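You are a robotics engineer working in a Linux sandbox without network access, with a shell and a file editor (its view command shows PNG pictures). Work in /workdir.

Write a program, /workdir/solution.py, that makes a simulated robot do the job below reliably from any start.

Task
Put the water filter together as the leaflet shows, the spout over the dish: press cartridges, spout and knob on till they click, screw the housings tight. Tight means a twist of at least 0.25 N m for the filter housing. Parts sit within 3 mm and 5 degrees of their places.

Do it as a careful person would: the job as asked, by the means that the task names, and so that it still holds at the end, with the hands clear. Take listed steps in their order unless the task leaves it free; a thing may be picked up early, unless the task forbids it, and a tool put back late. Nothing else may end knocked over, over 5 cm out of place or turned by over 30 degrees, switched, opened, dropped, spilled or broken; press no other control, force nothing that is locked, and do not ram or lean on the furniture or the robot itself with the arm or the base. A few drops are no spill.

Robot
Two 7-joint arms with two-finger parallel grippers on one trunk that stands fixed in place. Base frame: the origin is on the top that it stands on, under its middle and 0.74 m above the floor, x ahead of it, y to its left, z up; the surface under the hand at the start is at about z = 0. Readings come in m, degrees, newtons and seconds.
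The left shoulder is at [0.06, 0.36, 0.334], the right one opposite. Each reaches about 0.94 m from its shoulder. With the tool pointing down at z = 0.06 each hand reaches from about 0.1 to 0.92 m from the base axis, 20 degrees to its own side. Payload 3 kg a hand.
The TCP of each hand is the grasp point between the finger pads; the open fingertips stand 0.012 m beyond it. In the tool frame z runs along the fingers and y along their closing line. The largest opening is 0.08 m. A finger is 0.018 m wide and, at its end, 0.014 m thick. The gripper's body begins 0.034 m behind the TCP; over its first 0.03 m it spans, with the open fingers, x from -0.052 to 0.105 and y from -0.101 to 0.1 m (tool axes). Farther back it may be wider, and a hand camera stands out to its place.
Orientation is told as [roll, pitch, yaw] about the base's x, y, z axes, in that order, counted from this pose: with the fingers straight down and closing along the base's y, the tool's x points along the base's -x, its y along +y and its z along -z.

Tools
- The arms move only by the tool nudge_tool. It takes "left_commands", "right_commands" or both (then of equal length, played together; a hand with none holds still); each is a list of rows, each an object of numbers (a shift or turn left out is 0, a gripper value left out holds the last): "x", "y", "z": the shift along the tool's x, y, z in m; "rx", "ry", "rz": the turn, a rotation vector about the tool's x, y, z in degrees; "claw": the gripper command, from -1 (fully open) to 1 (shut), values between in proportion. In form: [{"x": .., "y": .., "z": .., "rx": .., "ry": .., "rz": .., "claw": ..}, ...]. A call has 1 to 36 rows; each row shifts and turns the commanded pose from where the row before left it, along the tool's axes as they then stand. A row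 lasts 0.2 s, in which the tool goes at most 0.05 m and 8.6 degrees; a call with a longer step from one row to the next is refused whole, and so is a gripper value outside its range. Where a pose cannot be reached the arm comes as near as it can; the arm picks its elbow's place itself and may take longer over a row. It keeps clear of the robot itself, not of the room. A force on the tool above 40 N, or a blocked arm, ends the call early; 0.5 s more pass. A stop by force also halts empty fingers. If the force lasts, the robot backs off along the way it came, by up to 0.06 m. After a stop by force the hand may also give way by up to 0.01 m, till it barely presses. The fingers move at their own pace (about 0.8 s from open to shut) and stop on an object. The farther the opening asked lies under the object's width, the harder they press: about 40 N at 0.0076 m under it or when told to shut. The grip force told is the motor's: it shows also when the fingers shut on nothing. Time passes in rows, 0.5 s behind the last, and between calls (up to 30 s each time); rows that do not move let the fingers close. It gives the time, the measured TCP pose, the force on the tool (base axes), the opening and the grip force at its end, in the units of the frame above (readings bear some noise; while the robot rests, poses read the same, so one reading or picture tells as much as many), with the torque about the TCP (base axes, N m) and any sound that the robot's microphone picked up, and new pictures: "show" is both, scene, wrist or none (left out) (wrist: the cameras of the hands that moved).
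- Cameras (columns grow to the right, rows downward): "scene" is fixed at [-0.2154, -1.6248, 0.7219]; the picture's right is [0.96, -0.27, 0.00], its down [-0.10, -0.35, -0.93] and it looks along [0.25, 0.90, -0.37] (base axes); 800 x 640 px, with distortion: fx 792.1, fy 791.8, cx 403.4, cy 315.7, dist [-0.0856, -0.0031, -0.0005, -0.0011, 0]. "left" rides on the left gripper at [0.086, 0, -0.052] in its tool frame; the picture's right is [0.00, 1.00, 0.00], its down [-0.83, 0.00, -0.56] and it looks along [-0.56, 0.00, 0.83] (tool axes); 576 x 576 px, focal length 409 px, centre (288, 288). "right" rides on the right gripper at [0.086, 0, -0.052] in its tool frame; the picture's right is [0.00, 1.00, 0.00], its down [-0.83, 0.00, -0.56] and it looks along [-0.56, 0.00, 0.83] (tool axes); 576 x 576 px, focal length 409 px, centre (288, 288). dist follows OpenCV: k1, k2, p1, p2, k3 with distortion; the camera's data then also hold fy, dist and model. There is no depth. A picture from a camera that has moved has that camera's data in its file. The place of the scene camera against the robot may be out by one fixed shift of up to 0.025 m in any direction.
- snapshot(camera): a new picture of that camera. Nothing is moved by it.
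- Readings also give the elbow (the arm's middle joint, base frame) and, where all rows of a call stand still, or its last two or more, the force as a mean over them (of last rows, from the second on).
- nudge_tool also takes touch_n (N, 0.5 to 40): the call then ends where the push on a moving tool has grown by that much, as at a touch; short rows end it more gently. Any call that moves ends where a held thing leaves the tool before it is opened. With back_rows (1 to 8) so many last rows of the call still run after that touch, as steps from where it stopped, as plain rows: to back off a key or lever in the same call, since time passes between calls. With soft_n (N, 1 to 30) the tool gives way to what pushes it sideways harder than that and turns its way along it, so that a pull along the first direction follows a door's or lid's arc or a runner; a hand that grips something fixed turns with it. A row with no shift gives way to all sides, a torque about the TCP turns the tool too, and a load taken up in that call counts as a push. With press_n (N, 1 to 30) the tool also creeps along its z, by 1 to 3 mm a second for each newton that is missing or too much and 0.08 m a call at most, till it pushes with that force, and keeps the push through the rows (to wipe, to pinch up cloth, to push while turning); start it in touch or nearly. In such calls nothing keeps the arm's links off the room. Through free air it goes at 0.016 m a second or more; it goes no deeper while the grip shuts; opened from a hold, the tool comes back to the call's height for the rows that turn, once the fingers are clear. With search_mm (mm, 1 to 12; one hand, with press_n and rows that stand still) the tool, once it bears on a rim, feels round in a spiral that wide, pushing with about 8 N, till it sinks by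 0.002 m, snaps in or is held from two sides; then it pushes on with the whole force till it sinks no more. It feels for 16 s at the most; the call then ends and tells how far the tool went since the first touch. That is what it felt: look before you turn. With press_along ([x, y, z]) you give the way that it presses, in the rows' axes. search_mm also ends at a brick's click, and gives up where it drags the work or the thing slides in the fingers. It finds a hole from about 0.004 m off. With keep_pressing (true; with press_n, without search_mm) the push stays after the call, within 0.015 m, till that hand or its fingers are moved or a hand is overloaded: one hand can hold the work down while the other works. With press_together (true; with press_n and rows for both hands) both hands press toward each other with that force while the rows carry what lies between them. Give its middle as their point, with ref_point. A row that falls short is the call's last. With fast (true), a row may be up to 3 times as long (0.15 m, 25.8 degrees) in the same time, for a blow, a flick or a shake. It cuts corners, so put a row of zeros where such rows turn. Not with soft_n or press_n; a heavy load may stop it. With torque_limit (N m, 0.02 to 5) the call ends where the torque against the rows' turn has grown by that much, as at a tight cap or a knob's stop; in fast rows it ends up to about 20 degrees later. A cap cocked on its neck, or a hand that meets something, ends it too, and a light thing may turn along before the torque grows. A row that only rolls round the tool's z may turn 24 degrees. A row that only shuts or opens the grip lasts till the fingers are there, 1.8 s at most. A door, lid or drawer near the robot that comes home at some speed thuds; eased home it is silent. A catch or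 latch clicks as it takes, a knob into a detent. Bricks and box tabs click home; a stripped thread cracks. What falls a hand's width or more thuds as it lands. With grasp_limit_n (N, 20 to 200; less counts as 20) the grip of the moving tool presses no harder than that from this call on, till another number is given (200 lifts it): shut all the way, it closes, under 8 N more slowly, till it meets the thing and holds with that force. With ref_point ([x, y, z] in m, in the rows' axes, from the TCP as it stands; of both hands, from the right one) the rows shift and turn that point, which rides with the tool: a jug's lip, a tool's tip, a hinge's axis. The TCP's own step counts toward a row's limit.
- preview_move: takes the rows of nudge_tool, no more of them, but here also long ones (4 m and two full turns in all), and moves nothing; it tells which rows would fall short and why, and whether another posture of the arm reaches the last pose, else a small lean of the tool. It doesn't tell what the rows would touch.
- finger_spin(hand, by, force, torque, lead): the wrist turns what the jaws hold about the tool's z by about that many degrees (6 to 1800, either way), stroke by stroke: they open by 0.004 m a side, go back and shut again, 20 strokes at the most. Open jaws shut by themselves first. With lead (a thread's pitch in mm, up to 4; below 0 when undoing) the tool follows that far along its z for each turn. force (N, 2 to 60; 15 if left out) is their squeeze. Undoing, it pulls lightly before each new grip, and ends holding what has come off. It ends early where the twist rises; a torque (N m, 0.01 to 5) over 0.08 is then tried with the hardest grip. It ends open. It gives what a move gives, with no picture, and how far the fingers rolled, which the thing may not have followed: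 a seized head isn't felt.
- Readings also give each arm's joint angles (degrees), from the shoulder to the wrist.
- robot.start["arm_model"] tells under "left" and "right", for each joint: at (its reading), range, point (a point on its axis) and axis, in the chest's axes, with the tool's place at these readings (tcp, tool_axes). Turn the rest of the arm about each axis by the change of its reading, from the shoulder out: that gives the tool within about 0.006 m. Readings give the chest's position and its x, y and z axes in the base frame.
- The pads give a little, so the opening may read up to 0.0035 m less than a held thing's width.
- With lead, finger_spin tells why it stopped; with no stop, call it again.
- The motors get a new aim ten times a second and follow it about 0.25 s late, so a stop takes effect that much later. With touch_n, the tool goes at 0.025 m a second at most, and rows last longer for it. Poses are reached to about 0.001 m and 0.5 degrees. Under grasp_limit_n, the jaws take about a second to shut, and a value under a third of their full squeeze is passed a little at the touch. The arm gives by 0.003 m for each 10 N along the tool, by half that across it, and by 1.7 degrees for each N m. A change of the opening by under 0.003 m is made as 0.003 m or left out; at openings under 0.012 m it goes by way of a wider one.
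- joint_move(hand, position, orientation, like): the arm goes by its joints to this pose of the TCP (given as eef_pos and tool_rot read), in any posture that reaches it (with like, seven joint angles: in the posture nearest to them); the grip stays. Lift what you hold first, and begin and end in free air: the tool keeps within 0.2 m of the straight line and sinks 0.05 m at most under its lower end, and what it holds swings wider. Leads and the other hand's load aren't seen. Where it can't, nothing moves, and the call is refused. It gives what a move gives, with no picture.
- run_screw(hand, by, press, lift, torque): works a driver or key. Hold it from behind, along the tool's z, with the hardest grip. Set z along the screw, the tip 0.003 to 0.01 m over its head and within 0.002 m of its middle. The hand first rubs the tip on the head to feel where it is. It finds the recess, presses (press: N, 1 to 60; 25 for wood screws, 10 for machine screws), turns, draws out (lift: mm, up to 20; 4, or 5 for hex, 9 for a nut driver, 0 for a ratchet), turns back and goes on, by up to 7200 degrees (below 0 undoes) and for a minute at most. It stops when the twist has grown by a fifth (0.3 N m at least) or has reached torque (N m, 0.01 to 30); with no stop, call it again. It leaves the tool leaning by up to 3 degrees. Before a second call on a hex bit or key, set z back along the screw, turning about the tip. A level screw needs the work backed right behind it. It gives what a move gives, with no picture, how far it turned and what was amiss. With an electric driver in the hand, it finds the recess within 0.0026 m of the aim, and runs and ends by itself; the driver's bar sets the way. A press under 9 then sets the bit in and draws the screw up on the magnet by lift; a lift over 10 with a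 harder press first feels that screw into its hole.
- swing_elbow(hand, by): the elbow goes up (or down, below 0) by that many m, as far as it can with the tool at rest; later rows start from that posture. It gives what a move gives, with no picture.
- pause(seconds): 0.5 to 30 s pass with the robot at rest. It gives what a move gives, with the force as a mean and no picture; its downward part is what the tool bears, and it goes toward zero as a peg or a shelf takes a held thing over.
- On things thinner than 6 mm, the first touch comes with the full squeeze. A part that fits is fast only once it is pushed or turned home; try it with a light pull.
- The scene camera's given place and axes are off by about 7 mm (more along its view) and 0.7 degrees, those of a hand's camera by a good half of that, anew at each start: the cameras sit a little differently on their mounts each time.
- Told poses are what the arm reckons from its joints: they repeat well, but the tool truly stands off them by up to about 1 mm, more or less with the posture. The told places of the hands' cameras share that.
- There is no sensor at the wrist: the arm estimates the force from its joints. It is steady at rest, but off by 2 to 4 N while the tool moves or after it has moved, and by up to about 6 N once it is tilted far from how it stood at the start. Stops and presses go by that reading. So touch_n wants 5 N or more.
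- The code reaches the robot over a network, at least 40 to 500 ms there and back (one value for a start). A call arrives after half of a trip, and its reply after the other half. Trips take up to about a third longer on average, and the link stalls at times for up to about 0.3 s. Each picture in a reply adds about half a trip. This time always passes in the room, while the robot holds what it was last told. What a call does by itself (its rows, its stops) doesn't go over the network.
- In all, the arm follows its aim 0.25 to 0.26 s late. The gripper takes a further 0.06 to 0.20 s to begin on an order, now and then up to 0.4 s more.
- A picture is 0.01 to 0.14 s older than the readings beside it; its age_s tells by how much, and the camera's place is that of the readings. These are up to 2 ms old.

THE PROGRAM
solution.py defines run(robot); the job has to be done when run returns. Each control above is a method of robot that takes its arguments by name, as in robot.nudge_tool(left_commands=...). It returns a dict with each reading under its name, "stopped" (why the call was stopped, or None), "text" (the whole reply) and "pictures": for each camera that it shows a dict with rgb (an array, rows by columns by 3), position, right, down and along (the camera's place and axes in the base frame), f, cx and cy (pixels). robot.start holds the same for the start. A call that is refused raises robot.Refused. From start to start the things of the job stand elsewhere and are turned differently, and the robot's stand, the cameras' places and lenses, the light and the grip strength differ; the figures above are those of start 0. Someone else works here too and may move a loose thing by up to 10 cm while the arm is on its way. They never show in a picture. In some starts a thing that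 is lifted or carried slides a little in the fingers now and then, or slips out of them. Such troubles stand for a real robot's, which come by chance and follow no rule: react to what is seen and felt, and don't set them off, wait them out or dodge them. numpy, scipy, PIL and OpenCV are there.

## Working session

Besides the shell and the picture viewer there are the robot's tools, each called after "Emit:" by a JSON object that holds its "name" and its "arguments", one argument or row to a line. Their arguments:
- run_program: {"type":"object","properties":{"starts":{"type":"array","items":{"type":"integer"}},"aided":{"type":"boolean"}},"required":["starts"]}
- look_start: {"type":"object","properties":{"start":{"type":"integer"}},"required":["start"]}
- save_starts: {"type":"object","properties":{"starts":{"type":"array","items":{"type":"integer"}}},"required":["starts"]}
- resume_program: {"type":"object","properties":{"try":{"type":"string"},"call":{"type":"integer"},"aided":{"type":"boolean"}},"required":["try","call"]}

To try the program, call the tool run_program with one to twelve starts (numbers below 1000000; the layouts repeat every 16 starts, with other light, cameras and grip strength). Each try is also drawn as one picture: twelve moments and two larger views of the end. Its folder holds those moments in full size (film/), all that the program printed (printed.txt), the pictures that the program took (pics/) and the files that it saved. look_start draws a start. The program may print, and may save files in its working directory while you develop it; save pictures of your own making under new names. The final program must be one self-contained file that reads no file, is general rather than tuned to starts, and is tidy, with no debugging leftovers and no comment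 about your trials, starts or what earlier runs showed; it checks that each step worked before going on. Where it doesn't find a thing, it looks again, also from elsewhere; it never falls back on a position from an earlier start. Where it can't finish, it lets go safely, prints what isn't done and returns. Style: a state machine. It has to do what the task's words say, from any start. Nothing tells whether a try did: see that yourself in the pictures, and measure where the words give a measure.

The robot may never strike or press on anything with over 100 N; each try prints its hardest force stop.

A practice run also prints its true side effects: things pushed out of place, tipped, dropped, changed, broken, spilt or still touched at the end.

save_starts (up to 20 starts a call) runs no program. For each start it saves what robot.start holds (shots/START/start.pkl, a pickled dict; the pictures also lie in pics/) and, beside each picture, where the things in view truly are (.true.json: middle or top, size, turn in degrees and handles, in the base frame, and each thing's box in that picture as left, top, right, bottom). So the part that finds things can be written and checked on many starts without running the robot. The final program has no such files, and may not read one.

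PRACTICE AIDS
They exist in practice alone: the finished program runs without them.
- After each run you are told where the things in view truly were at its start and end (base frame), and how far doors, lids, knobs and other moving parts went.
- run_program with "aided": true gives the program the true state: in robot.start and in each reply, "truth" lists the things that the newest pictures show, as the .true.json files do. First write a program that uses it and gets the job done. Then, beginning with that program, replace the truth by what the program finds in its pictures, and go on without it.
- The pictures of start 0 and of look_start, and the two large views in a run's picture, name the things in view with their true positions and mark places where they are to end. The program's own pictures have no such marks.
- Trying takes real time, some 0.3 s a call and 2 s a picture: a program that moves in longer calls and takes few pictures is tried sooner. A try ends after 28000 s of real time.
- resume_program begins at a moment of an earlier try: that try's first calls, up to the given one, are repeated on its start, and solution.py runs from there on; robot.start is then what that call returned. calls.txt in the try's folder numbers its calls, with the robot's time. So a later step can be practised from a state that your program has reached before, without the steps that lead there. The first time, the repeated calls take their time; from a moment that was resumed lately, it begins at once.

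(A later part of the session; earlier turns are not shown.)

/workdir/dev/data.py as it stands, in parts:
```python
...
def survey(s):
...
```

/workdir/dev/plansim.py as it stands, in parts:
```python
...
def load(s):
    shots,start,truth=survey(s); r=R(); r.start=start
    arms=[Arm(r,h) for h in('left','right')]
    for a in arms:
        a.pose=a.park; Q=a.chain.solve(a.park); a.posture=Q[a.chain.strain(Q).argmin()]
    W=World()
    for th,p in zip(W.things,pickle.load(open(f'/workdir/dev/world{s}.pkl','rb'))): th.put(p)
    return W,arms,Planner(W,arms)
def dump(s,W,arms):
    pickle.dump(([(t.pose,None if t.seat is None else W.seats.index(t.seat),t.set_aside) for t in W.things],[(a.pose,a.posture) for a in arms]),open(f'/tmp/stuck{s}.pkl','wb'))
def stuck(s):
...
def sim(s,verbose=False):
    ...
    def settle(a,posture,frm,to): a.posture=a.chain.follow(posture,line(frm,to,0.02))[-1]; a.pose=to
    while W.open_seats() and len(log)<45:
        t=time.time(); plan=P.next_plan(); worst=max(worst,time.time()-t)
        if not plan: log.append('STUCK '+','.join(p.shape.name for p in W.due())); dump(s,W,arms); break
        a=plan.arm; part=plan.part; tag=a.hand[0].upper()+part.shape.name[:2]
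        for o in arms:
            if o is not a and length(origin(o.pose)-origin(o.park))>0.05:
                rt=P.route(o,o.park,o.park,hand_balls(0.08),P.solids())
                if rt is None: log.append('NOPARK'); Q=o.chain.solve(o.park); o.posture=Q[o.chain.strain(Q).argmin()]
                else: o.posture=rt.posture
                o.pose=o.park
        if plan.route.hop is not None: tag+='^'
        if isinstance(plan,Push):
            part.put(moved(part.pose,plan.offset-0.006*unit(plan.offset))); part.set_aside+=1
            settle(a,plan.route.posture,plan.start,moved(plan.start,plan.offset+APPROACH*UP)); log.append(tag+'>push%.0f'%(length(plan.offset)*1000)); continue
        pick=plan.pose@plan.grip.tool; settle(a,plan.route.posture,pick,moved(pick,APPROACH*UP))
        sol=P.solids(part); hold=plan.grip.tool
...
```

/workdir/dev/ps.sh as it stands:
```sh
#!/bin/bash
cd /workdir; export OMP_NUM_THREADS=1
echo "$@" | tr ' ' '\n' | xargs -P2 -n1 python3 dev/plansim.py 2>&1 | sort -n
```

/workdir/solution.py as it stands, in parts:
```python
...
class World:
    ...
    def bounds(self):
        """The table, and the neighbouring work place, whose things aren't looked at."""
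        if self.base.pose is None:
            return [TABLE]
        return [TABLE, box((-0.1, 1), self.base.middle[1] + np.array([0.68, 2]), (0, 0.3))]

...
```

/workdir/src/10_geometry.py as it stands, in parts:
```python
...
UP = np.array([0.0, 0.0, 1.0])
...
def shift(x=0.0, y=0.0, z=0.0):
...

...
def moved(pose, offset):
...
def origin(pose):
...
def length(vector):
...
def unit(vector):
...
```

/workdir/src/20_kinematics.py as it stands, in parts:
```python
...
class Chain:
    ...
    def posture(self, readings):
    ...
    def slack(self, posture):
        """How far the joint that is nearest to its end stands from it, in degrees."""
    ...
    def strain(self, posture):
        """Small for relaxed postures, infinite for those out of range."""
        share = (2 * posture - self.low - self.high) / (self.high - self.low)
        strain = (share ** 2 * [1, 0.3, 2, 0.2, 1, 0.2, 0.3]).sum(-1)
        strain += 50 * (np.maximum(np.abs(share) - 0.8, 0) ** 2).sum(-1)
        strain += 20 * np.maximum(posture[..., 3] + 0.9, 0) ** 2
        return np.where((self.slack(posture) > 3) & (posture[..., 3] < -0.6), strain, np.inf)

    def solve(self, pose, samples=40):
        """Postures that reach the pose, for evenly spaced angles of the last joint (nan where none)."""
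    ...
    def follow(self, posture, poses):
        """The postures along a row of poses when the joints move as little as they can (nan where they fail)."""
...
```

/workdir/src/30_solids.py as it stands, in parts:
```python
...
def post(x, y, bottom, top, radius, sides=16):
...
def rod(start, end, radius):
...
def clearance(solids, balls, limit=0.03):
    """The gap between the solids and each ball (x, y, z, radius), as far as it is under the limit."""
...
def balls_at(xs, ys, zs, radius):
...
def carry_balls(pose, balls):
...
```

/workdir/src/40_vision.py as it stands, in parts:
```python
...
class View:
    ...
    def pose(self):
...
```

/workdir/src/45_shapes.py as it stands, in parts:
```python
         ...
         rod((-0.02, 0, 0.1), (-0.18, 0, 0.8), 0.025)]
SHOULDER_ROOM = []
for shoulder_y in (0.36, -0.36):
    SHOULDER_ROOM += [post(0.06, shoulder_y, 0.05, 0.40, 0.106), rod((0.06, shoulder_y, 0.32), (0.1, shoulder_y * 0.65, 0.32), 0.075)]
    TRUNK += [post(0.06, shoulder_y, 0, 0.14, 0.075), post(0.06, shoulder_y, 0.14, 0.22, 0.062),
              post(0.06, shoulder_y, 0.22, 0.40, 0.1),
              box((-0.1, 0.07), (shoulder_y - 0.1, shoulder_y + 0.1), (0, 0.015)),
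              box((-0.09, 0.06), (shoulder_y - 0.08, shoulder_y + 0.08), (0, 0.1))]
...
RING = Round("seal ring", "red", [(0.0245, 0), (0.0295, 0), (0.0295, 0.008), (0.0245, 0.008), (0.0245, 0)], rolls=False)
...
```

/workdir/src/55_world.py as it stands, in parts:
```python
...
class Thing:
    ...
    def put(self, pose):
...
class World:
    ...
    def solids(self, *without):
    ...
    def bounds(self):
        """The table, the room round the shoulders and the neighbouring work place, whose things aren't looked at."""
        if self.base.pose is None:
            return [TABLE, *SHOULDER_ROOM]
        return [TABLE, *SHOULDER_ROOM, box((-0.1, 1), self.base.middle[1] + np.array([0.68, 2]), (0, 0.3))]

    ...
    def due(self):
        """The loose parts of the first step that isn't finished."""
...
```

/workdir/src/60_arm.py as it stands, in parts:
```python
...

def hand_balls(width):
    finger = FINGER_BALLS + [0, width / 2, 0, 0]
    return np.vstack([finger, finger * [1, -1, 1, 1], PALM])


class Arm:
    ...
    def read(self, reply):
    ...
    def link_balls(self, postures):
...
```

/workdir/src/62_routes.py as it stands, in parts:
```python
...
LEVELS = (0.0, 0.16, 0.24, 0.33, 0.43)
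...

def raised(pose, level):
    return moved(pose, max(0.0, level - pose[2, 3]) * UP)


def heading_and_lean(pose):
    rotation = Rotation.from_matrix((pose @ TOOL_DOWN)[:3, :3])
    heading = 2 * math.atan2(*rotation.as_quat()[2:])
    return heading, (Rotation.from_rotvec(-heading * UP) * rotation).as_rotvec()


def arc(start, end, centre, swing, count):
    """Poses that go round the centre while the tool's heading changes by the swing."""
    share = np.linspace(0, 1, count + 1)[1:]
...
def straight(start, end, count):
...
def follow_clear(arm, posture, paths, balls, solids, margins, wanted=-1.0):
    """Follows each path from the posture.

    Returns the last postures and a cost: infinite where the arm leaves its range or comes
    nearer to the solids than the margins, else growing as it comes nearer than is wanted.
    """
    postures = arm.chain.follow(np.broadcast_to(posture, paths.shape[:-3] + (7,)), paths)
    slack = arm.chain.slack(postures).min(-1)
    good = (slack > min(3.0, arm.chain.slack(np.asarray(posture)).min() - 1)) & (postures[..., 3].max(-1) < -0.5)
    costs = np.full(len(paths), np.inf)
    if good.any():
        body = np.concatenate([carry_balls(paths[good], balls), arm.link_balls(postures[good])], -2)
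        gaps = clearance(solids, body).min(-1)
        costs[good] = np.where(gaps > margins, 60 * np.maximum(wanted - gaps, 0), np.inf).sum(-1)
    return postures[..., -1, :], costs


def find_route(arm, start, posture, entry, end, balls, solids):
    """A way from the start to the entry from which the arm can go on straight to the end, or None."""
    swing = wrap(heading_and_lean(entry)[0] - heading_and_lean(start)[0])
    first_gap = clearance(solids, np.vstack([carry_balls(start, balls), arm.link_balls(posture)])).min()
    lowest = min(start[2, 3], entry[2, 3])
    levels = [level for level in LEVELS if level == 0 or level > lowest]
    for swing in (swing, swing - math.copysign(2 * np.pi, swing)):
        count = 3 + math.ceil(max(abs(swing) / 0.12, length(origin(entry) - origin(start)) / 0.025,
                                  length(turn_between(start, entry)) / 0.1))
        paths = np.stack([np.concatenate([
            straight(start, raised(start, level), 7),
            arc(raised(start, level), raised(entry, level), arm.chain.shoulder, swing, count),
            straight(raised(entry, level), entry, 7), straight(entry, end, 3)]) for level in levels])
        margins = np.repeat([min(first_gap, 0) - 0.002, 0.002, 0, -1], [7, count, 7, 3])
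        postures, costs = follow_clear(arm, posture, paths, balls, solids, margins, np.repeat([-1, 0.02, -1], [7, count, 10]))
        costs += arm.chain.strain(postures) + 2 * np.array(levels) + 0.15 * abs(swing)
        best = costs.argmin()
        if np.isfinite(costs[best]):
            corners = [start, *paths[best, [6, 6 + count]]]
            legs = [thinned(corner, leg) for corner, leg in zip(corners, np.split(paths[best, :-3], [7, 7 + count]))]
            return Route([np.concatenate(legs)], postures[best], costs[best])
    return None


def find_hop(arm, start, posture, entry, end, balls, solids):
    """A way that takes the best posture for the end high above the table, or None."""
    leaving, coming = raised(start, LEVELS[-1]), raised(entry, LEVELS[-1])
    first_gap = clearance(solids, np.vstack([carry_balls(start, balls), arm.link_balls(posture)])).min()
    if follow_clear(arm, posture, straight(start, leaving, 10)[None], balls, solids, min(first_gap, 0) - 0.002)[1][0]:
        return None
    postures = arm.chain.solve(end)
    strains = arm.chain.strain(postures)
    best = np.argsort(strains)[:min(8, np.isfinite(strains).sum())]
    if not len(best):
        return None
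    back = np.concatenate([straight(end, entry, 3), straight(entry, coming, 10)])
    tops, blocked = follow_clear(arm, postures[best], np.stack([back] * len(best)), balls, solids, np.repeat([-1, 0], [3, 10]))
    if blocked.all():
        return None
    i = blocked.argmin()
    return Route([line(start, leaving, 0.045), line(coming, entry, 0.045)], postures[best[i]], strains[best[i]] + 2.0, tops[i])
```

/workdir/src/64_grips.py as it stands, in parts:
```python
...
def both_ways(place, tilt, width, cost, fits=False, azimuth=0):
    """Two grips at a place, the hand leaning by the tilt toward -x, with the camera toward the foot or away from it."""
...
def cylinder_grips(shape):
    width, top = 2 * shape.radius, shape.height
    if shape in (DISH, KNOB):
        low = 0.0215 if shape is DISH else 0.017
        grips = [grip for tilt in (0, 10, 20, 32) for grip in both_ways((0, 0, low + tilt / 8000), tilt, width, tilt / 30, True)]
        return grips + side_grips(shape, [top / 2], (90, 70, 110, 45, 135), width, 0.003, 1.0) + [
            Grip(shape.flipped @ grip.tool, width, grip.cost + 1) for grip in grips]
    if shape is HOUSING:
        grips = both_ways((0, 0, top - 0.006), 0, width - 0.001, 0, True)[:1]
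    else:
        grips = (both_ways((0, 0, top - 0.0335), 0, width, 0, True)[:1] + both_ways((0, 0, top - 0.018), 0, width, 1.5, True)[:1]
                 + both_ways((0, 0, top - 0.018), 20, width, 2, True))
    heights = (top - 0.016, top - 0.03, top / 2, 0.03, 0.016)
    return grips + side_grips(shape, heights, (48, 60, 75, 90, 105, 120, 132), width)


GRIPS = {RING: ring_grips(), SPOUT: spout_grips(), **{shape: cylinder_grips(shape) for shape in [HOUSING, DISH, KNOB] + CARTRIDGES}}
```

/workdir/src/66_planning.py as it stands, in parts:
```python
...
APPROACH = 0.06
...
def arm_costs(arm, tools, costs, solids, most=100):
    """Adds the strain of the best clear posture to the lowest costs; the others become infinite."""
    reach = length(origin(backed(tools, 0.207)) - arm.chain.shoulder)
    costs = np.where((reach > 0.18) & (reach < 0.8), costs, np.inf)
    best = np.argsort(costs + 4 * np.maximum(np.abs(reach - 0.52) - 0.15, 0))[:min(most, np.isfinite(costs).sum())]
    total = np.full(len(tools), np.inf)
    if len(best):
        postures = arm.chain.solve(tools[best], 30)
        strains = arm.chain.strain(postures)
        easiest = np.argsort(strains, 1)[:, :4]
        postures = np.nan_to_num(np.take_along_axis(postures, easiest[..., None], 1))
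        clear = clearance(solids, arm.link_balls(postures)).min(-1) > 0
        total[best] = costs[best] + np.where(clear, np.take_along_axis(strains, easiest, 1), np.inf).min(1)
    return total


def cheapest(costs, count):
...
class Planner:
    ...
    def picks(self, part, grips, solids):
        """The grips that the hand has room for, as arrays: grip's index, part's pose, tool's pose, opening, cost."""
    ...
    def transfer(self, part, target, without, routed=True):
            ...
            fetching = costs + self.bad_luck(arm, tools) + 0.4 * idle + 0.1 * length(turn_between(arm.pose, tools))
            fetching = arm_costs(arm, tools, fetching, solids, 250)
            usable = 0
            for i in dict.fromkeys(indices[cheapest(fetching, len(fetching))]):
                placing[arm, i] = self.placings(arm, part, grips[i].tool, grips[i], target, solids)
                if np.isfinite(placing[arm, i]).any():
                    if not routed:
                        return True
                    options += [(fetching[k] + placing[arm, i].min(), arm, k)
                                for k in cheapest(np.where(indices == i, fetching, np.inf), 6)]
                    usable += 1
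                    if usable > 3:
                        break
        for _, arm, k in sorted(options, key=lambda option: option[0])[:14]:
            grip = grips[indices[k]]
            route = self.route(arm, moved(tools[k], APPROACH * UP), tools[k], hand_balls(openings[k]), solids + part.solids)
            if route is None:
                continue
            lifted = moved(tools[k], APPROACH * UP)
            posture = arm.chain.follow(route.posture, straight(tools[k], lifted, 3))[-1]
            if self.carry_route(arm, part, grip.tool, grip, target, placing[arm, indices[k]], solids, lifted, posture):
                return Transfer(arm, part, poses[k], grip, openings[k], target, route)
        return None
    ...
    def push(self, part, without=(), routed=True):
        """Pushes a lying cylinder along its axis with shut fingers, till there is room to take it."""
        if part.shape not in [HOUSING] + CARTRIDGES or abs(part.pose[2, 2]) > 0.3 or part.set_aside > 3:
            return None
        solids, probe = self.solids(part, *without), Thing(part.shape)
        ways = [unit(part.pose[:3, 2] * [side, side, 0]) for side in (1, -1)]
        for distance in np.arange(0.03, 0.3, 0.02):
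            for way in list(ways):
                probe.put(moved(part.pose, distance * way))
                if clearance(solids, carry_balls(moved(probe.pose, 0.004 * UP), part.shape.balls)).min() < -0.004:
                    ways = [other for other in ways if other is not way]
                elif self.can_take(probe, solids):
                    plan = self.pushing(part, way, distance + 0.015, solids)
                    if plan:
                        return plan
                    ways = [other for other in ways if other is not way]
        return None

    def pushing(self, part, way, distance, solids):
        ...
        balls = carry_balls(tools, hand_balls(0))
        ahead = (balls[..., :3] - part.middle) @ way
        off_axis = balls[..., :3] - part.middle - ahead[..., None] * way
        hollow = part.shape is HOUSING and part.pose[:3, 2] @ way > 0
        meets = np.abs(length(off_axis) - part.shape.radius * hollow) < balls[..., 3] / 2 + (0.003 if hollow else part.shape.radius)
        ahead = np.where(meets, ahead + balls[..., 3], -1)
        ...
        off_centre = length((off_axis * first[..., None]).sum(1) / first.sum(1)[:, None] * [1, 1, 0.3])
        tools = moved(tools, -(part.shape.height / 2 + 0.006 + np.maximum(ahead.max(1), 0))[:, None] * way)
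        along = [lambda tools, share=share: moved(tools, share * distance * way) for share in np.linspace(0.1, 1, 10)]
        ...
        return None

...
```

View /workdir/v/a.png

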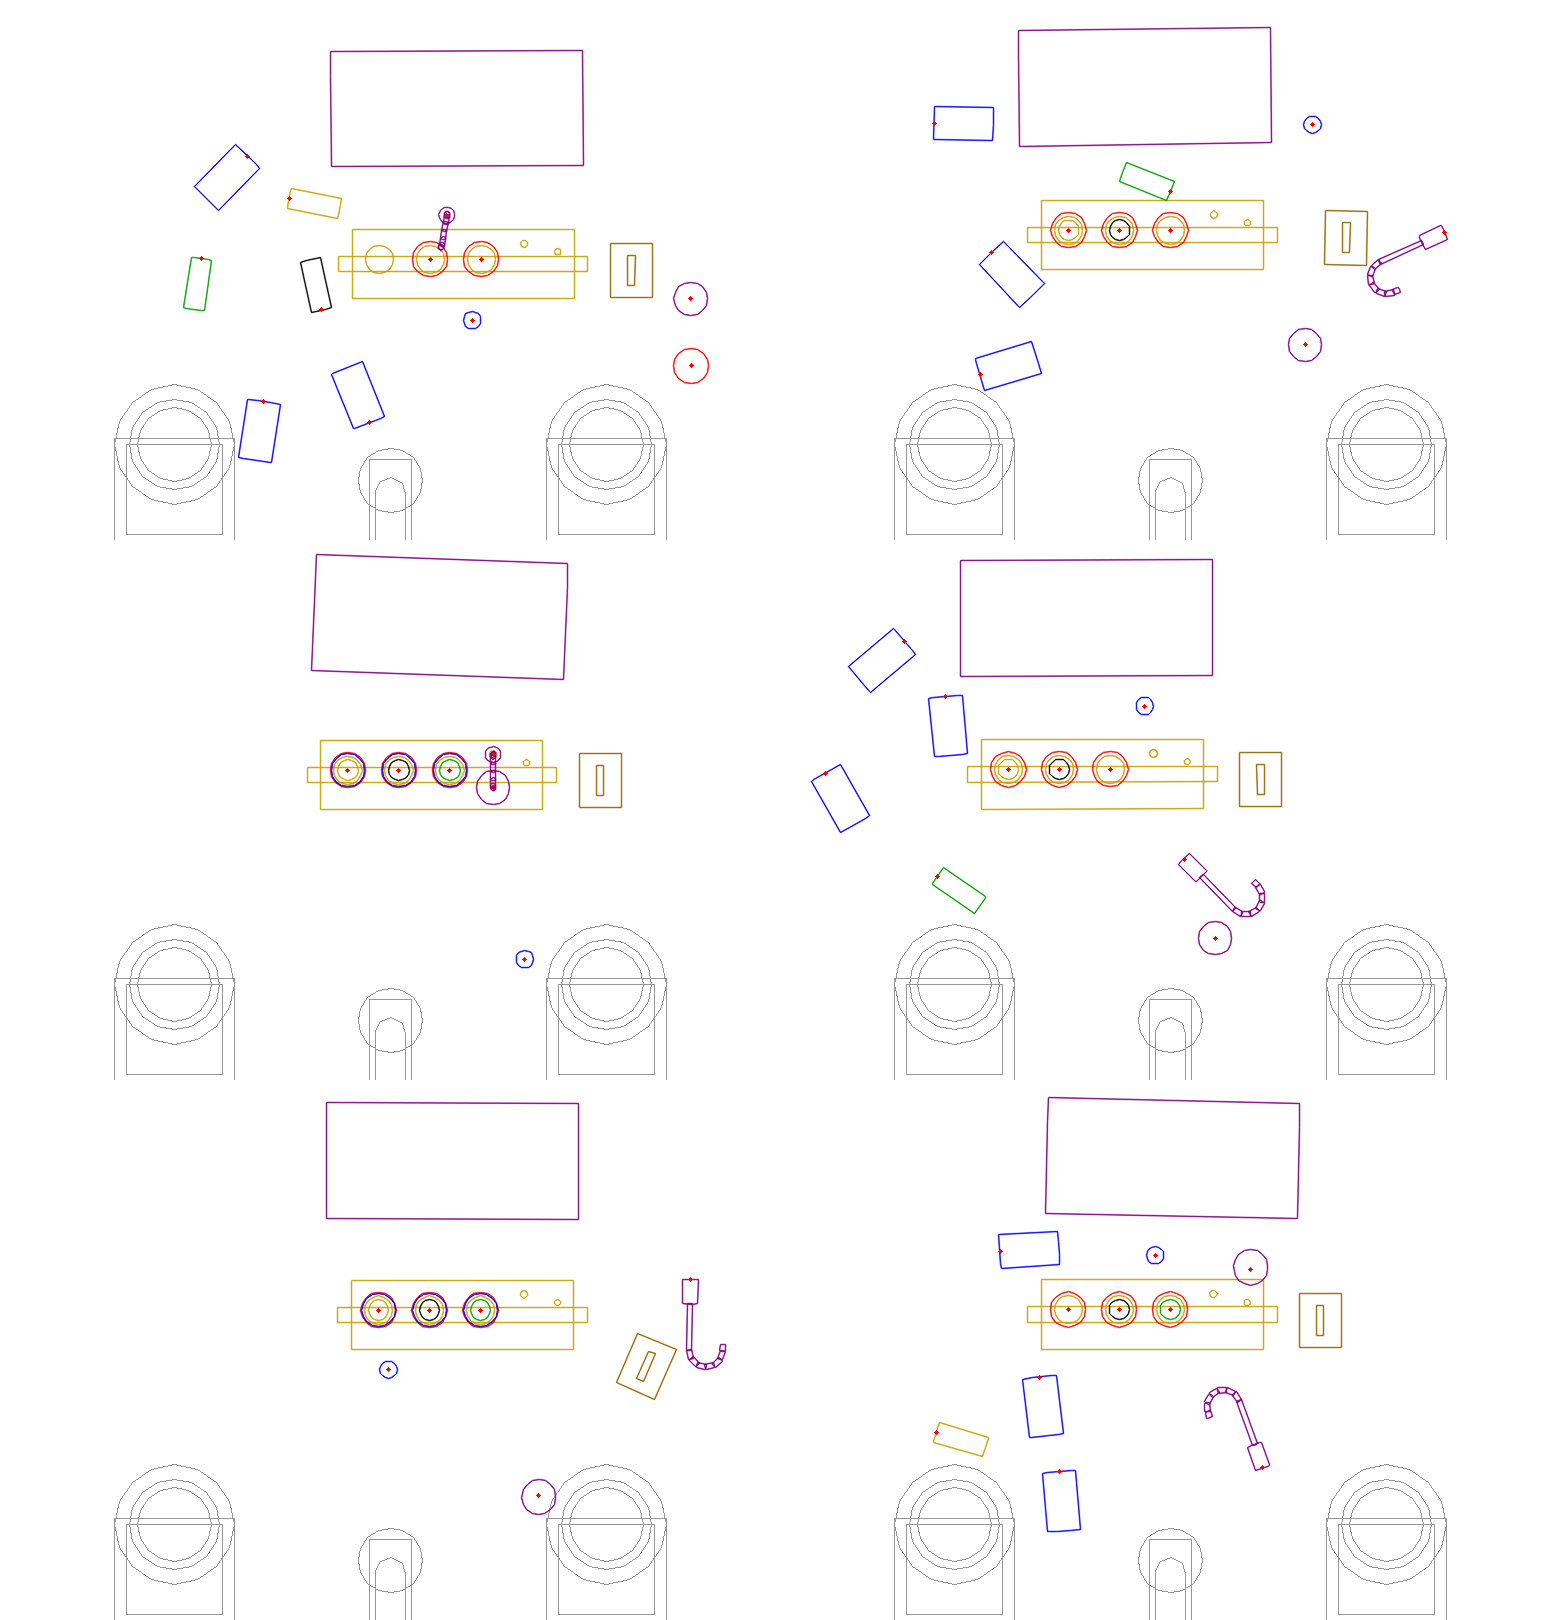

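```bash
cd /workdir && python3 - <<'E'
p='src/62_routes.py'; s=open(p).read()
s=s.replace('''def heading_and_lean(''','''def in_the_open(pose, level):
    """The pose raised to the level, and drawn away from a shoulder that it is near."""
    wrist = origin(pose) - 0.1 * pose[:3, 2]
    away = (wrist - [0.06, math.copysign(0.36, wrist[1]), 0]) * [1, 1, 0]
    return moved(raised(pose, level), max(0.0, 0.3 - length(away)) * unit(unit(away) + [0.5, 0, 0]))


def heading_and_lean(''')
s=s.replace('''        paths = np.stack([np.concatenate([
            straight(start, raised(start, level), 7),
            arc(raised(start, level), raised(entry, level), arm.chain.shoulder, swing, count),
            straight(raised(entry, level), entry, 7), straight(entry, end, 3)]) for level in levels])
''','''        tops = [(in_the_open(start, level), in_the_open(entry, level)) for level in levels]
        paths = np.stack([np.concatenate([
            straight(start, leaving, 7), arc(leaving, coming, arm.chain.shoulder, swing, count),
            straight(coming, entry, 7), straight(entry, end, 3)]) for leaving, coming in tops])
''')
s=s.replace("leaving, coming = raised(start, LEVELS[-1]), raised(entry, LEVELS[-1])","leaving, coming = in_the_open(start, LEVELS[-1]), in_the_open(entry, LEVELS[-1])")
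open(p,'w').write(s)
p='src/66_planning.py'; s=open(p).read()
s=s.replace('''        clear = clearance(solids, arm.link_balls(postures)).min(-1) > 0
        total[best] = costs[best] + np.where(clear, np.take_along_axis(strains, easiest, 1), np.inf).min(1)
''','''        clear = clearance(solids, arm.link_balls(postures)).min(-1) > 0
        lifted = arm.chain.follow(postures, moved(tools[best, None, None], [[0, 0, APPROACH / 2], [0, 0, APPROACH]]))
        strains = np.maximum(np.take_along_axis(strains, easiest, 1), arm.chain.strain(lifted[..., -1, :]))
        total[best] = costs[best] + np.where(clear, strains, np.inf).min(1)
''')
s=s.replace('''        ways = [unit(part.pose[:3, 2] * [side, side, 0]) for side in (1, -1)]
''','''        axis = unit(part.pose[:3, 2] * [1, 1, 0])
        ways = [side * way for way in (axis, *self.world.base.pose[:3, :2].T) for side in (1, -1) if abs(way @ axis) > 0.8]
''')
s=s.replace('''        ahead = (balls[..., :3] - part.middle) @ way
        off_axis = balls[..., :3] - part.middle - ahead[..., None] * way
''','''        axis = part.pose[:3, 2] * np.sign(part.pose[:3, 2] @ way)
        ahead = (balls[..., :3] - part.middle) @ axis
        off_axis = balls[..., :3] - part.middle - ahead[..., None] * axis
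''')
s=s.replace("np.maximum(ahead.max(1), 0))[:, None] * way)","np.maximum(ahead.max(1), 0))[:, None] * axis)")
open(p,'w').write(s)
p='src/64_grips.py'; s=open(p).read()
s=s.replace("for tilt in (0, 10, 20, 32) for grip in both_ways((0, 0, low + tilt / 8000), tilt, width, tilt / 30, True)]","for tilt in (0, 10, 20, 32, 45, 58)\n                 for grip in both_ways((0, 0, max(low, tilt / 2300) + (tilt > 0) * 0.002), tilt, width, tilt / 30, tilt < 40)]")
open(p,'w').write(s)
E
dev/ps.sh 0 2 3 5 8 10
```

```text
0 5s/3 3 Lse! Lse! STUCK seal ring
2 21s/4 22 Rse! Rse! Rse! Lbl>push211 Lgr>push231 Lbl| Lbl! Lwh| Lwh! Lgr>aside Lgr| Lgr~! Rho| Rho! Rho| Rho! Lho| Lho! Ldi! Lsp| Lsp! Rkn!
3 15s/1 21 Rse! Lse! Rse! Rho>push51 Lgr| Lgr! Lbl| Rbl! Rwh| Rwh! Lho| Lho! Lho| Rho! Rho^>aside Rho| Rho! Rdi! Lsp| Lsp! Lkn!
5 51s/21 24 Lse! Rse! Rse! Lho>aside Lwh>aside Lgr>push151 Lbl| Lbl! Lwh| Lwh! Rgr>aside Rgr| Rgr! Rho| Rho! Lho^| Lho! Lho| Lho! Ldi! Lsp| Lsp^! Lkn>aside Rkn!
8 37s/21 20 Rse! Lse! Lse! Lbl>aside Rwh>push131 Rgr| Lgr! Lbl| Lbl! Lho>push51 Lwh| Lwh! Lho| NOPARK Rho| Rho! Lho! Lho| Lho! STUCK dish
10 59s/20 23 Rse! Rse! Lse! Lbl>aside Rho>aside Lwh>push151 Lbl| Lbl! Lgr^>aside Lgr| Lgr! Rho>aside Rho>aside Lwh~| Rwh! Rho^| Rho! Rho| Rho^! Lho>aside Lho| Lho! STUCK dish
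```

```bash
cd /workdir && OMP_NUM_THREADS=1 python3 dev/why.py 0 8 10; cat > /tmp/d2.py <<'E'
import sys; sys.path.insert(0,'/workdir/dev')
from plansim import *
for s in (24,26):
    print([(t['name'],np.round(t['centre'],3)) for t in survey(s)[2] if 'dish' in t['name']])
W,arms,P=stuck(16); part=W.due()[0]; a=arms[1]
sol=P.solids(part); grips=GRIPS[RING]; pk=P.picks(part,grips,sol); c=arm_costs(a,pk[2],pk[4],sol,250)
print(np.degrees(a.posture).round())
for k in cheapest(c,4):
    T=pk[2][k]; E=moved(T,APPROACH*UP); B=hand_balls(pk[3][k]); print(origin(T).round(3),T[:3,2].round(2),T[:3,0].round(2),c[k])
    Q=a.chain.solve(T); st=a.chain.strain(Q); best=np.argsort(st)[:3]
    for q in Q[best]:
        back=np.concatenate([straight(T,E,3),straight(E,in_the_open(E,0.43),10)])
        tr=a.chain.follow(q,back); body=np.concatenate([carry_balls(back,B),a.link_balls(tr)],-2); g=clearance(sol+part.solids,body)
        print('  ',np.degrees(q).round(),a.chain.slack(tr).round(),(g.min(-1)*1000).round(),g.argmin(-1)[5]-len(B))
E
OMP_NUM_THREADS=1 python3 /tmp/d2.py
```

```text
0 seal ring [ 0.191 -0.501  0.004] [0. 0. 1.] overlap -0.0000
   left 73 
   right 73 16/0 f2.5 p0.8 noR | 18/12 f3.0 p0.8 noR | 18/12 f3.6 p0.7 noR | 18/12 f3.2 p0.7 noR | 18/12 f3.1 p0.7 noR
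8 dish [ 0.106 -0.247  0.013] [-0.17  0.03  0.98] overlap 0.0000
  no picks
10 dish [ 0.489 -0.134  0.015] [0.28 0.04 0.96] overlap 0.0072
  no picks
[('drip dish', array([ 0.109, -0.245,  0.01 ]))]
[('drip dish', array([ 0.496, -0.134,  0.01 ]))]
[ -32.  -31.  -23. -127.  -12.   99.   -1.]
[ 0.217 -0.508  0.016] [-0. -0. -1.] [-0.26 -0.97  0.  ] 2.487385156789421
   [ -58.   19.   -2. -160. -134.  181.   -1.] [ 11. -57.  12. -57. -57. -57. -11. -18. -24. -30. -35. -40. -45.] [15. 15. 15. 22. 30. 30. 30. 30. 30. 30. 30. 30. 30.] -58
   [ -64.   19.    2. -162. -128.  179.   -9.] [  8. -57. -57. -57. -57.  -5.  -2.   3.   7.  13.  18.  24.  30.] [ 15.  15.  15.  22.  30. -31. -23.   5.  28.  28.  26.  23.  19.] 7
   [ -54.   19.   -4. -159. -140.  182.    7.] [ 13.  13.  14. -57. -57. -57. -38. -38. -37. -37. -36. -39. -44.] [15. 15. 15. 22. 30. 30. 30. 30. 30. 30. 30. 30. 30.] -58
[ 0.218 -0.501  0.016] [-0. -0. -1.] [-0. -1.  0.] 2.665751005572276
   [ -60.   19.    1. -162. -133.  180.  -17.] [  9. -57.  10. -57. -57. -57. -12. -19. -25. -30. -36. -41. -46.] [16. 25. 25. 30. 30. 30. 30. 30. 30. 30. 30. 30. 30.] -58
   [ -55.   19.   -2. -160. -138.  181.   -9.] [ 12.  11.  13. -57. -57. -57. -12. -18. -25. -30. -36. -41. -46.] [16. 25. 25. 30. 30. 30. 30. 30. 30. 30. 30. 30. 30.] -58
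   [ -67.   18.    5. -163. -127.  178.  -25.] [  7. -57. -57. -57. -11.  -8.  -5.   0.   5.  11.  16.  22.  28.] [ 15.  25.  25.  30. -31. -22. -14.   5.  10.  10.   7.   4.   5.] 7
[ 0.21  -0.52   0.018] [-0.15 -0.15 -0.98] [ 0.69  0.69 -0.21] 2.9868515878385424
   [   2.   25.  -17. -160.  130.  184.   -9.] [ 13.  12.  13.   8.   2.  -4. -10. -16. -21. -27. -32. -37. -42.] [ 3.  3.  3. 11. 19. 27. 30. 30. 30. 30. 30. 30. 30.] -14
   [   5.   25.  -19. -161.  124.  183.   -1.] [ 11. -57.  12. -57.   2.  -3.  -9. -15. -21. -26. -32. -37. -42.] [ 3.  3.  3. 11. 19. 27. 30. 30. 30. 30. 30. 30. 30.] -14
   [  -0.   25.  -17. -158.  136.  185.  -17.] [ 14.  14.  14.   8.   2.  -4. -10. -16. -22. -27. -32. -38. -43.] [ 3.  3.  3. 11. 19. 27. 30. 30. 30. 30. 30. 30. 30.] -14
[ 0.21  -0.52   0.018] [ 0.15  0.15 -0.98] [-0.69 -0.69 -0.21] 3.103446504397347
   [ -91.   25.   14. -159. -130.  185.    7.] [ 14.  13.  14.   8.   2.  -4. -10. -15. -21. -26. -32. -37. -42.] [ 6.  6.  6. 13. 20. 28. 30. 30. 30. 30. 30. 30. 30.] -10
   [ -94.   25.   15. -161. -124.  185.   -1.] [ 12.  12.  13.   7.   2.  -4.  -9. -15. -21. -26. -31. -36. -41.] [ 6.  6.  6. 13. 20. 28. 30. 30. 30. 30. 30. 30. 30.] -10
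   [ -98.   24.   17. -162. -118.  183.   -9.] [  9. -57.  12. -57.   2.  -3.  -9. -15. -20. -26. -31. -36. -41.] [ 6.  6.  6. 13. 20. 28. 30. 30. 30. 30. 30. 30. 30.] -10
```

```bash
cd /workdir && python3 - <<'E'
p='src/62_routes.py'; s=open(p).read()
old=s[s.index('def raised('):s.index('def heading_and_lean(')]
new='''def raised(pose, level):
    return moved(pose, np.maximum(0.0, level - pose[..., 2, 3:]) * UP)


def in_the_open(pose, level):
    """The pose raised to the level, and drawn away from a shoulder that it is near."""
    wrist = (origin(pose) - 0.1 * pose[..., :3, 2]) * [1, 1, 0]
    away = wrist - [0.06, 0, 0] - np.copysign([0, 0.36, 0], wrist)
    return moved(raised(pose, level), np.maximum(0.0, 0.3 - length(away))[..., None] * unit(unit(away) + [0.5, 0, 0]))


'''
s=s.replace(old,new)
open(p,'w').write(s)
p='src/66_planning.py'; s=open(p).read()
s=s.replace('''        lifted = arm.chain.follow(postures, moved(tools[best, None, None], [[0, 0, APPROACH / 2], [0, 0, APPROACH]]))
        strains = np.maximum(np.take_along_axis(strains, easiest, 1), arm.chain.strain(lifted[..., -1, :]))
''','''        entries = moved(tools[best], APPROACH * UP)
        way_out = np.stack([tools[best], entries, in_the_open(entries, 0)], 1)[:, None]
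        strains = np.maximum(np.take_along_axis(strains, easiest, 1), arm.chain.strain(arm.chain.follow(postures, way_out)).max(-1))
''')
s=s.replace("for k in cheapest(np.where(indices == i, fetching, np.inf), 6)]","for rank, k in enumerate(cheapest(np.where(indices == i, fetching, np.inf), 5))]")
s=s.replace("options += [(fetching[k] + placing[arm, i].min(), arm, k)","options += [(fetching[k] + placing[arm, i].min() + 0.3 * rank, arm, k)")
s=s.replace("if usable > 3:","if usable > 6:").replace("key=lambda option: option[0])[:14]:\n            grip =","key=lambda option: option[0])[:20]:\n            grip =")
open(p,'w').write(s)
p='src/20_kinematics.py'; s=open(p).read()
s=s.replace("        strain += 20 * np.maximum(posture[..., 3] + 0.9, 0) ** 2\n","        strain += 20 * np.maximum(posture[..., 3] + 0.9, 0) ** 2 + 5 * np.maximum(np.abs(posture[..., 4]) - 1.6, 0) ** 2\n")
open(p,'w').write(s)
p='dev/plansim.py'; s=open(p).read()
s=s.replace("    return W,arms,Planner(W,arms)\n","""    t=[t for t in truth if 'dish' in t['name']][0]
    W.parts[-2].put(shift(*t['centre'][:2]))
    return W,arms,Planner(W,arms)
""",1)
open(p,'w').write(s)
E
dev/ps.sh 0 1 2 3 4 5 6 7 8 9 10 11 12 13 14 15
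```

```text
0 26s/3 27 Lse! Lse! Rse>aside Rse! Rho>push171 NOPARK Lbl^>aside Lbl| Lbl! Lwh>aside Lwh| Lwh! Lgr>aside NOPARK Rgr| Rgr! Rho| Rho! Lho| NOPARK Rho! Rho^~| Rsp>aside Rho! Rdi! Rsp! Lkn!
1 14s/1 20 Rse! Rse! Rse! Rgr| Lgr! Lwh^| Lwh^! Lbl>aside Lbl| Lbl! Lho| Rho! Lho~| Rho! Lho| Lho^! Ldi! Lsp| Lsp! Lkn^!
2 21s/3 22 Rse! Rse! Rse! Lbl>push211 Lgr>push231 Lbl| Lbl! Lwh| Lwh! Lgr>aside Lgr| Lgr~! Rho| Rho! Rho| Rho! Lho| Lho! Ldi! Lsp| Lsp! Rkn!
3 18s/2 22 Rse! Lse! Rse! Rho>push71 Lgr| Lgr! Rbl| Rbl! Rwh>aside Rwh| Rwh! Lho| Lho! Lho| Rho! Lho>aside Lho| Lho! Rdi! Lsp~| Lsp! Lkn!
4 21s/3 24 Rse! Rse! Lse! Lgr~| Rgr! Lho>aside Lbl| Rbl! Rwh>aside Rwh| Lwh! NOPARK Rho| Rho! Lho| Lho! Lho>aside Lho| Lho! Ldi! Lsp>aside Lsp| Lsp^! Lkn!
5 48s/19 23 Lse! Rse! Rse! Rwh>aside Lho>aside Lgr>push131 Rwh| Lwh! Lgr^| Rgr! Lbl| Lbl! Lho| Lho! Lho| Lho! Lho| Lho! Ldi! Lsp| Lsp^! Lkn>aside Rkn!
6 18s/3 21 Lse! Lse! Lse! Rsp>aside Lgr| Lgr! Lbl~| Rbl! Rho>aside Rwh| Rwh! Rho| Rho! Rho| Rho! Rho| Rho! Ldi! Rsp| Rsp! Lkn^!
7 19s/2 23 Rse! Lse! Lse! Rwh| Lwh! Lbl~| Lbl! Rgr^>aside Lgr| Rgr! Rho| Rho! Rho>aside Lho| Lho! Lho^>aside Lho| Lho! Rdi! Rsp| Rsp^>aside Rsp^! Lkn!
8 37s/21 20 Rse! Lse! Lse! Lbl>aside Rwh>push131 Rgr| Lgr! Lbl| Lbl! Lho>push51 Lwh| Lwh! Lho| NOPARK Rho| Rho! Lho! Lho| Lho! STUCK dish
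9 20s/3 23 Lse! Rse! Rsp>aside Rse! Lwh| Lwh! Rbl| Lbl! Rho>aside Rgr>aside Rgr| Rgr! Lho| Lho! Lho| Lho! Rho>aside Rho| Rho! Rdi! Rsp| Rsp! Rkn!
10 63s/20 26 Rse! Rse! Lse! Lbl>aside Rho>aside Lwh>push151 Lbl| Lbl! Lgr^>aside Lgr| Lgr! Rho>aside Rho>aside Lwh~| Rwh! Rho| Lho! Rho| Rho! Lho>aside Lho| Lho! Ldi! Lsp| Rsp! Rkn!
11 63s/24 23 Lse! Lse! Lse! Lkn>aside Lgr>aside Lho>aside Lwh>push131 Lgr! Lbl| Lbl! Lwh>aside Lwh| Lwh! Rho| Rho! Lho| Lho! Lho| Lho! Ldi! Lsp| Lsp^! Lkn!
12 17s/2 21 Lse! Lse! Rsp>aside Rse! Rbl| Rbl! Rwh| Rwh! Rgr>aside Rgr| Rgr! Lho| Lho! Lho| Lho! Rho^>aside Rho| Rho! Ldi! Rsp! Lkn!
13 22s/4 22 Rse! Rse! Rse! Lwh| Lwh! Rho>aside Lbl>aside Lbl| Lbl! Lgr>aside Lgr| Lgr! Lho| Lho! Lho^| Lho! Lho| Lho! Ldi~! Rsp| Lsp! Lkn!
14 20s/3 22 Rse! Lse^! Lho>aside Rse! Lwh^| Rwh! Rgr>aside Rgr^~| Rgr! Lho>aside Lbl^| Rbl! Rho| Rho! Rho| Rho! Lho| Lho! Rdi! Lsp| Rsp! Rkn!
15 20s/2 24 Rse! Lse! Rsp>aside Rse! Lkn>aside Lgr| Rgr! Lbl^| NOPARK Rbl! Rwh>aside Lwh| Lwh! Lho| Lho! Lho~| Rho! Rho>aside Rho| Rho! Rdi! Rsp| Rsp! Lkn!
```

```bash
cd /workdir && python3 - <<'E'
p='src/45_shapes.py'; s=open(p).read()
s=s.replace('''SHOULDER_ROOM = []
for shoulder_y in (0.36, -0.36):
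    SHOULDER_ROOM += [post(0.06, shoulder_y, 0.05, 0.40, 0.106), rod((0.06, shoulder_y, 0.32), (0.1, shoulder_y * 0.65, 0.32), 0.075)]
''','''for shoulder_y in (0.36, -0.36):
''').replace("              post(0.06, shoulder_y, 0.22, 0.40, 0.1),\n","              post(0.06, shoulder_y, 0.22, 0.40, 0.1), rod((0.06, shoulder_y, 0.32), (0.1, shoulder_y * 0.65, 0.32), 0.075),\n")
open(p,'w').write(s)
p='src/55_world.py'; s=open(p).read()
s=s.replace("The table, the room round the shoulders and the neighbouring","The table, and the neighbouring").replace(", *SHOULDER_ROOM","")
open(p,'w').write(s)
p='src/60_arm.py'; s=open(p).read()
s=s.replace('''

def hand_balls(''','''
BODY_GUARD = np.vstack([balls_at(0, (-0.055, 0, 0.055), -0.055, 0.157), balls_at(0, 0, (-0.14, -0.2), 0.16), [(0.086, 0, -0.052, 0.118)]])


def near_body(tools):
    """Whether the hand is nearer to an arm's column than the robot allows."""
    x, y, z, room = np.moveaxis(carry_balls(tools, BODY_GUARD), -1, 0)
    return ((np.hypot(x - 0.06, np.abs(y) - 0.36) < room) & (z < 0.45)).any(-1)


def hand_balls(''',1)
open(p,'w').write(s)
p='src/62_routes.py'; s=open(p).read()
s=s.replace("    costs = np.full(len(paths), np.inf)\n    if good.any():","    good &= ~near_body(paths[:, 2:]).any(-1)\n    costs = np.full(len(paths), np.inf)\n    if good.any():")
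open(p,'w').write(s)
p='src/66_planning.py'; s=open(p).read()
s=s.replace("(reach > 0.18) & (reach < 0.8), costs","(reach > 0.18) & (reach < 0.8) & ~near_body(tools), costs")
open(p,'w').write(s)
p='dev/plansim.py'; s=open(p).read()
s=s.replace("if rt is None: log.append('NOPARK');","if rt is None: log.append('NOPARK'); dump(s+100,W,arms);")
open(p,'w').write(s)
E
dev/ps.sh 0 4 8 15 5 10
```

```text
0 26s/3 26 Lse^! Lse! Rse>aside Rse! Rho>push171 NOPARK Lbl>aside Lbl| Lbl! Lwh>aside Lwh| Lwh! Lgr>aside Lgr| Lgr! Lho| Rho! Lho| NOPARK Rho! Rho^~| Rsp>aside Rho! Rdi! Rsp! Lkn!
4 22s/3 25 Rse! Rse! Lse! Lgr~| Rgr! Lho>aside Lbl| Rbl! Rwh>aside Rwh| Lwh! NOPARK Rho| Lho| Lho! Lho>aside Rho! Rho>aside Lho| Lho! Ldi! Lsp>aside Lsp| Lsp^! Lkn!
5 50s/20 23 Lse! Rse! Rse! Rwh>aside Lho>aside Lgr>push131 Rwh| Lwh! Lgr^| Rgr! Lbl| Lbl! Lho| Rho^! Lho| Lho! Lho| Lho! Ldi! Lsp| Lsp! Lkn>aside Rkn!
8 40s/21 25 Rse! Lse! Lse! Lbl>aside Rwh>push131 Rgr| Lgr! Lbl| Lbl! Lho>push51 Lwh| Lwh! Lho| Lho! Lho| Rho! Lho| Lho! Ldi>aside Ldi! Rsp^| Rsp^>aside Rsp^>aside Lsp^! Rkn!
10 38s/15 27 Rse! Rse! Lse! Rho>aside Lwh>push91 Rbl| Rbl^! Rgr>aside Rgr| Rgr^! Lwh>aside Lwh| Lwh! Lho>aside Lho| Lho! Rho>aside Rho| NOPARK Lho^! Lho>aside Lho| Lho! Ldi^! Lsp| Lsp! Lkn!
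15 18s/2 24 Rse! Lse! Rsp>aside Rse! Lkn>aside Lgr| Rgr! Lbl^| NOPARK Rbl! Rwh>aside Lwh| Lwh! Lho| Lho! Lho| Rho! Rho>aside Lho| Rho! Rdi! Rsp| Rsp! Lkn!
```

```bash
cd /workdir && cat > /tmp/d3.py <<'E'
import sys; sys.path.insert(0,'/workdir/dev')
from plansim import *
for s in (0,4,10,15):
    W,arms,P=load(s+16); T,A=pickle.load(open(f'/tmp/stuck{s+116}.pkl','rb'))
    for t,(p,k,n) in zip(W.things,T): t.put(p)
    for a,(p,q) in zip(arms,A):
        if length(origin(p)-origin(a.park))<0.05: continue
        B=hand_balls(0.08); path=straight(p,in_the_open(p,0.43),10); tr=a.chain.follow(q,path)
        g=clearance(P.solids(),np.concatenate([carry_balls(path,B),a.link_balls(tr)],-2))
        print(s,a.hand,origin(p).round(2),p[:3,2].round(2),np.degrees(q).round(),a.chain.slack(tr).round(),(g.min(-1)*1000).round(),near_body(path)*1, np.degrees(tr[-1]).round())
E
OMP_NUM_THREADS=1 python3 /tmp/d3.py
```

```text
0 left [0.56 0.25 0.08] [-0.97  0.26 -0.  ] [nan nan nan nan nan nan nan] [-57. -57. -57. -57. -57. -57. -57. -57. -57. -57.] [16. 16. 16. 16. 16. 16. 16. 30. 30. 30.] [0 0 0 0 0 0 0 0 0 0] [nan nan nan nan nan nan nan]
4 left [0.37 0.12 0.13] [-0.  0. -1.] [nan nan nan nan nan nan nan] [-57. -57. -57. -57. -57. -57. -57. -57. -57. -57.] [30. 30. 30. 30. 30. 30. 30. 30. 30. 30.] [0 0 0 0 0 0 0 0 0 0] [nan nan nan nan nan nan nan]
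10 right [0.2  0.1  0.08] [-0.5  -0.87 -0.  ] [ 48.  79.  34. -57.  -5.  41.  29.] [25. 29. 33. 35. 33. 30. 27. 24. 20. 16.] [-11. -13.  -2.   9.  19.  15.   9.   4.   9.  13.] [0 0 0 0 0 0 0 0 0 0] [ 41.  48.  37. -61.  21.  17.  47.]
15 left [0.64 0.34 0.07] [-0.5  -0.87 -0.  ] [ -1.  78.  30. -59. -79.  46. -31.] [26. 31. 35. 39. 39. 37. 36. 35. 34. 34.] [-12. -12. -13. -13. -14. -14. -15.   8.  25.  30.] [0 0 0 0 0 0 0 0 0 0] [ -5.  41.  35. -74. -85.  35. -57.]
```

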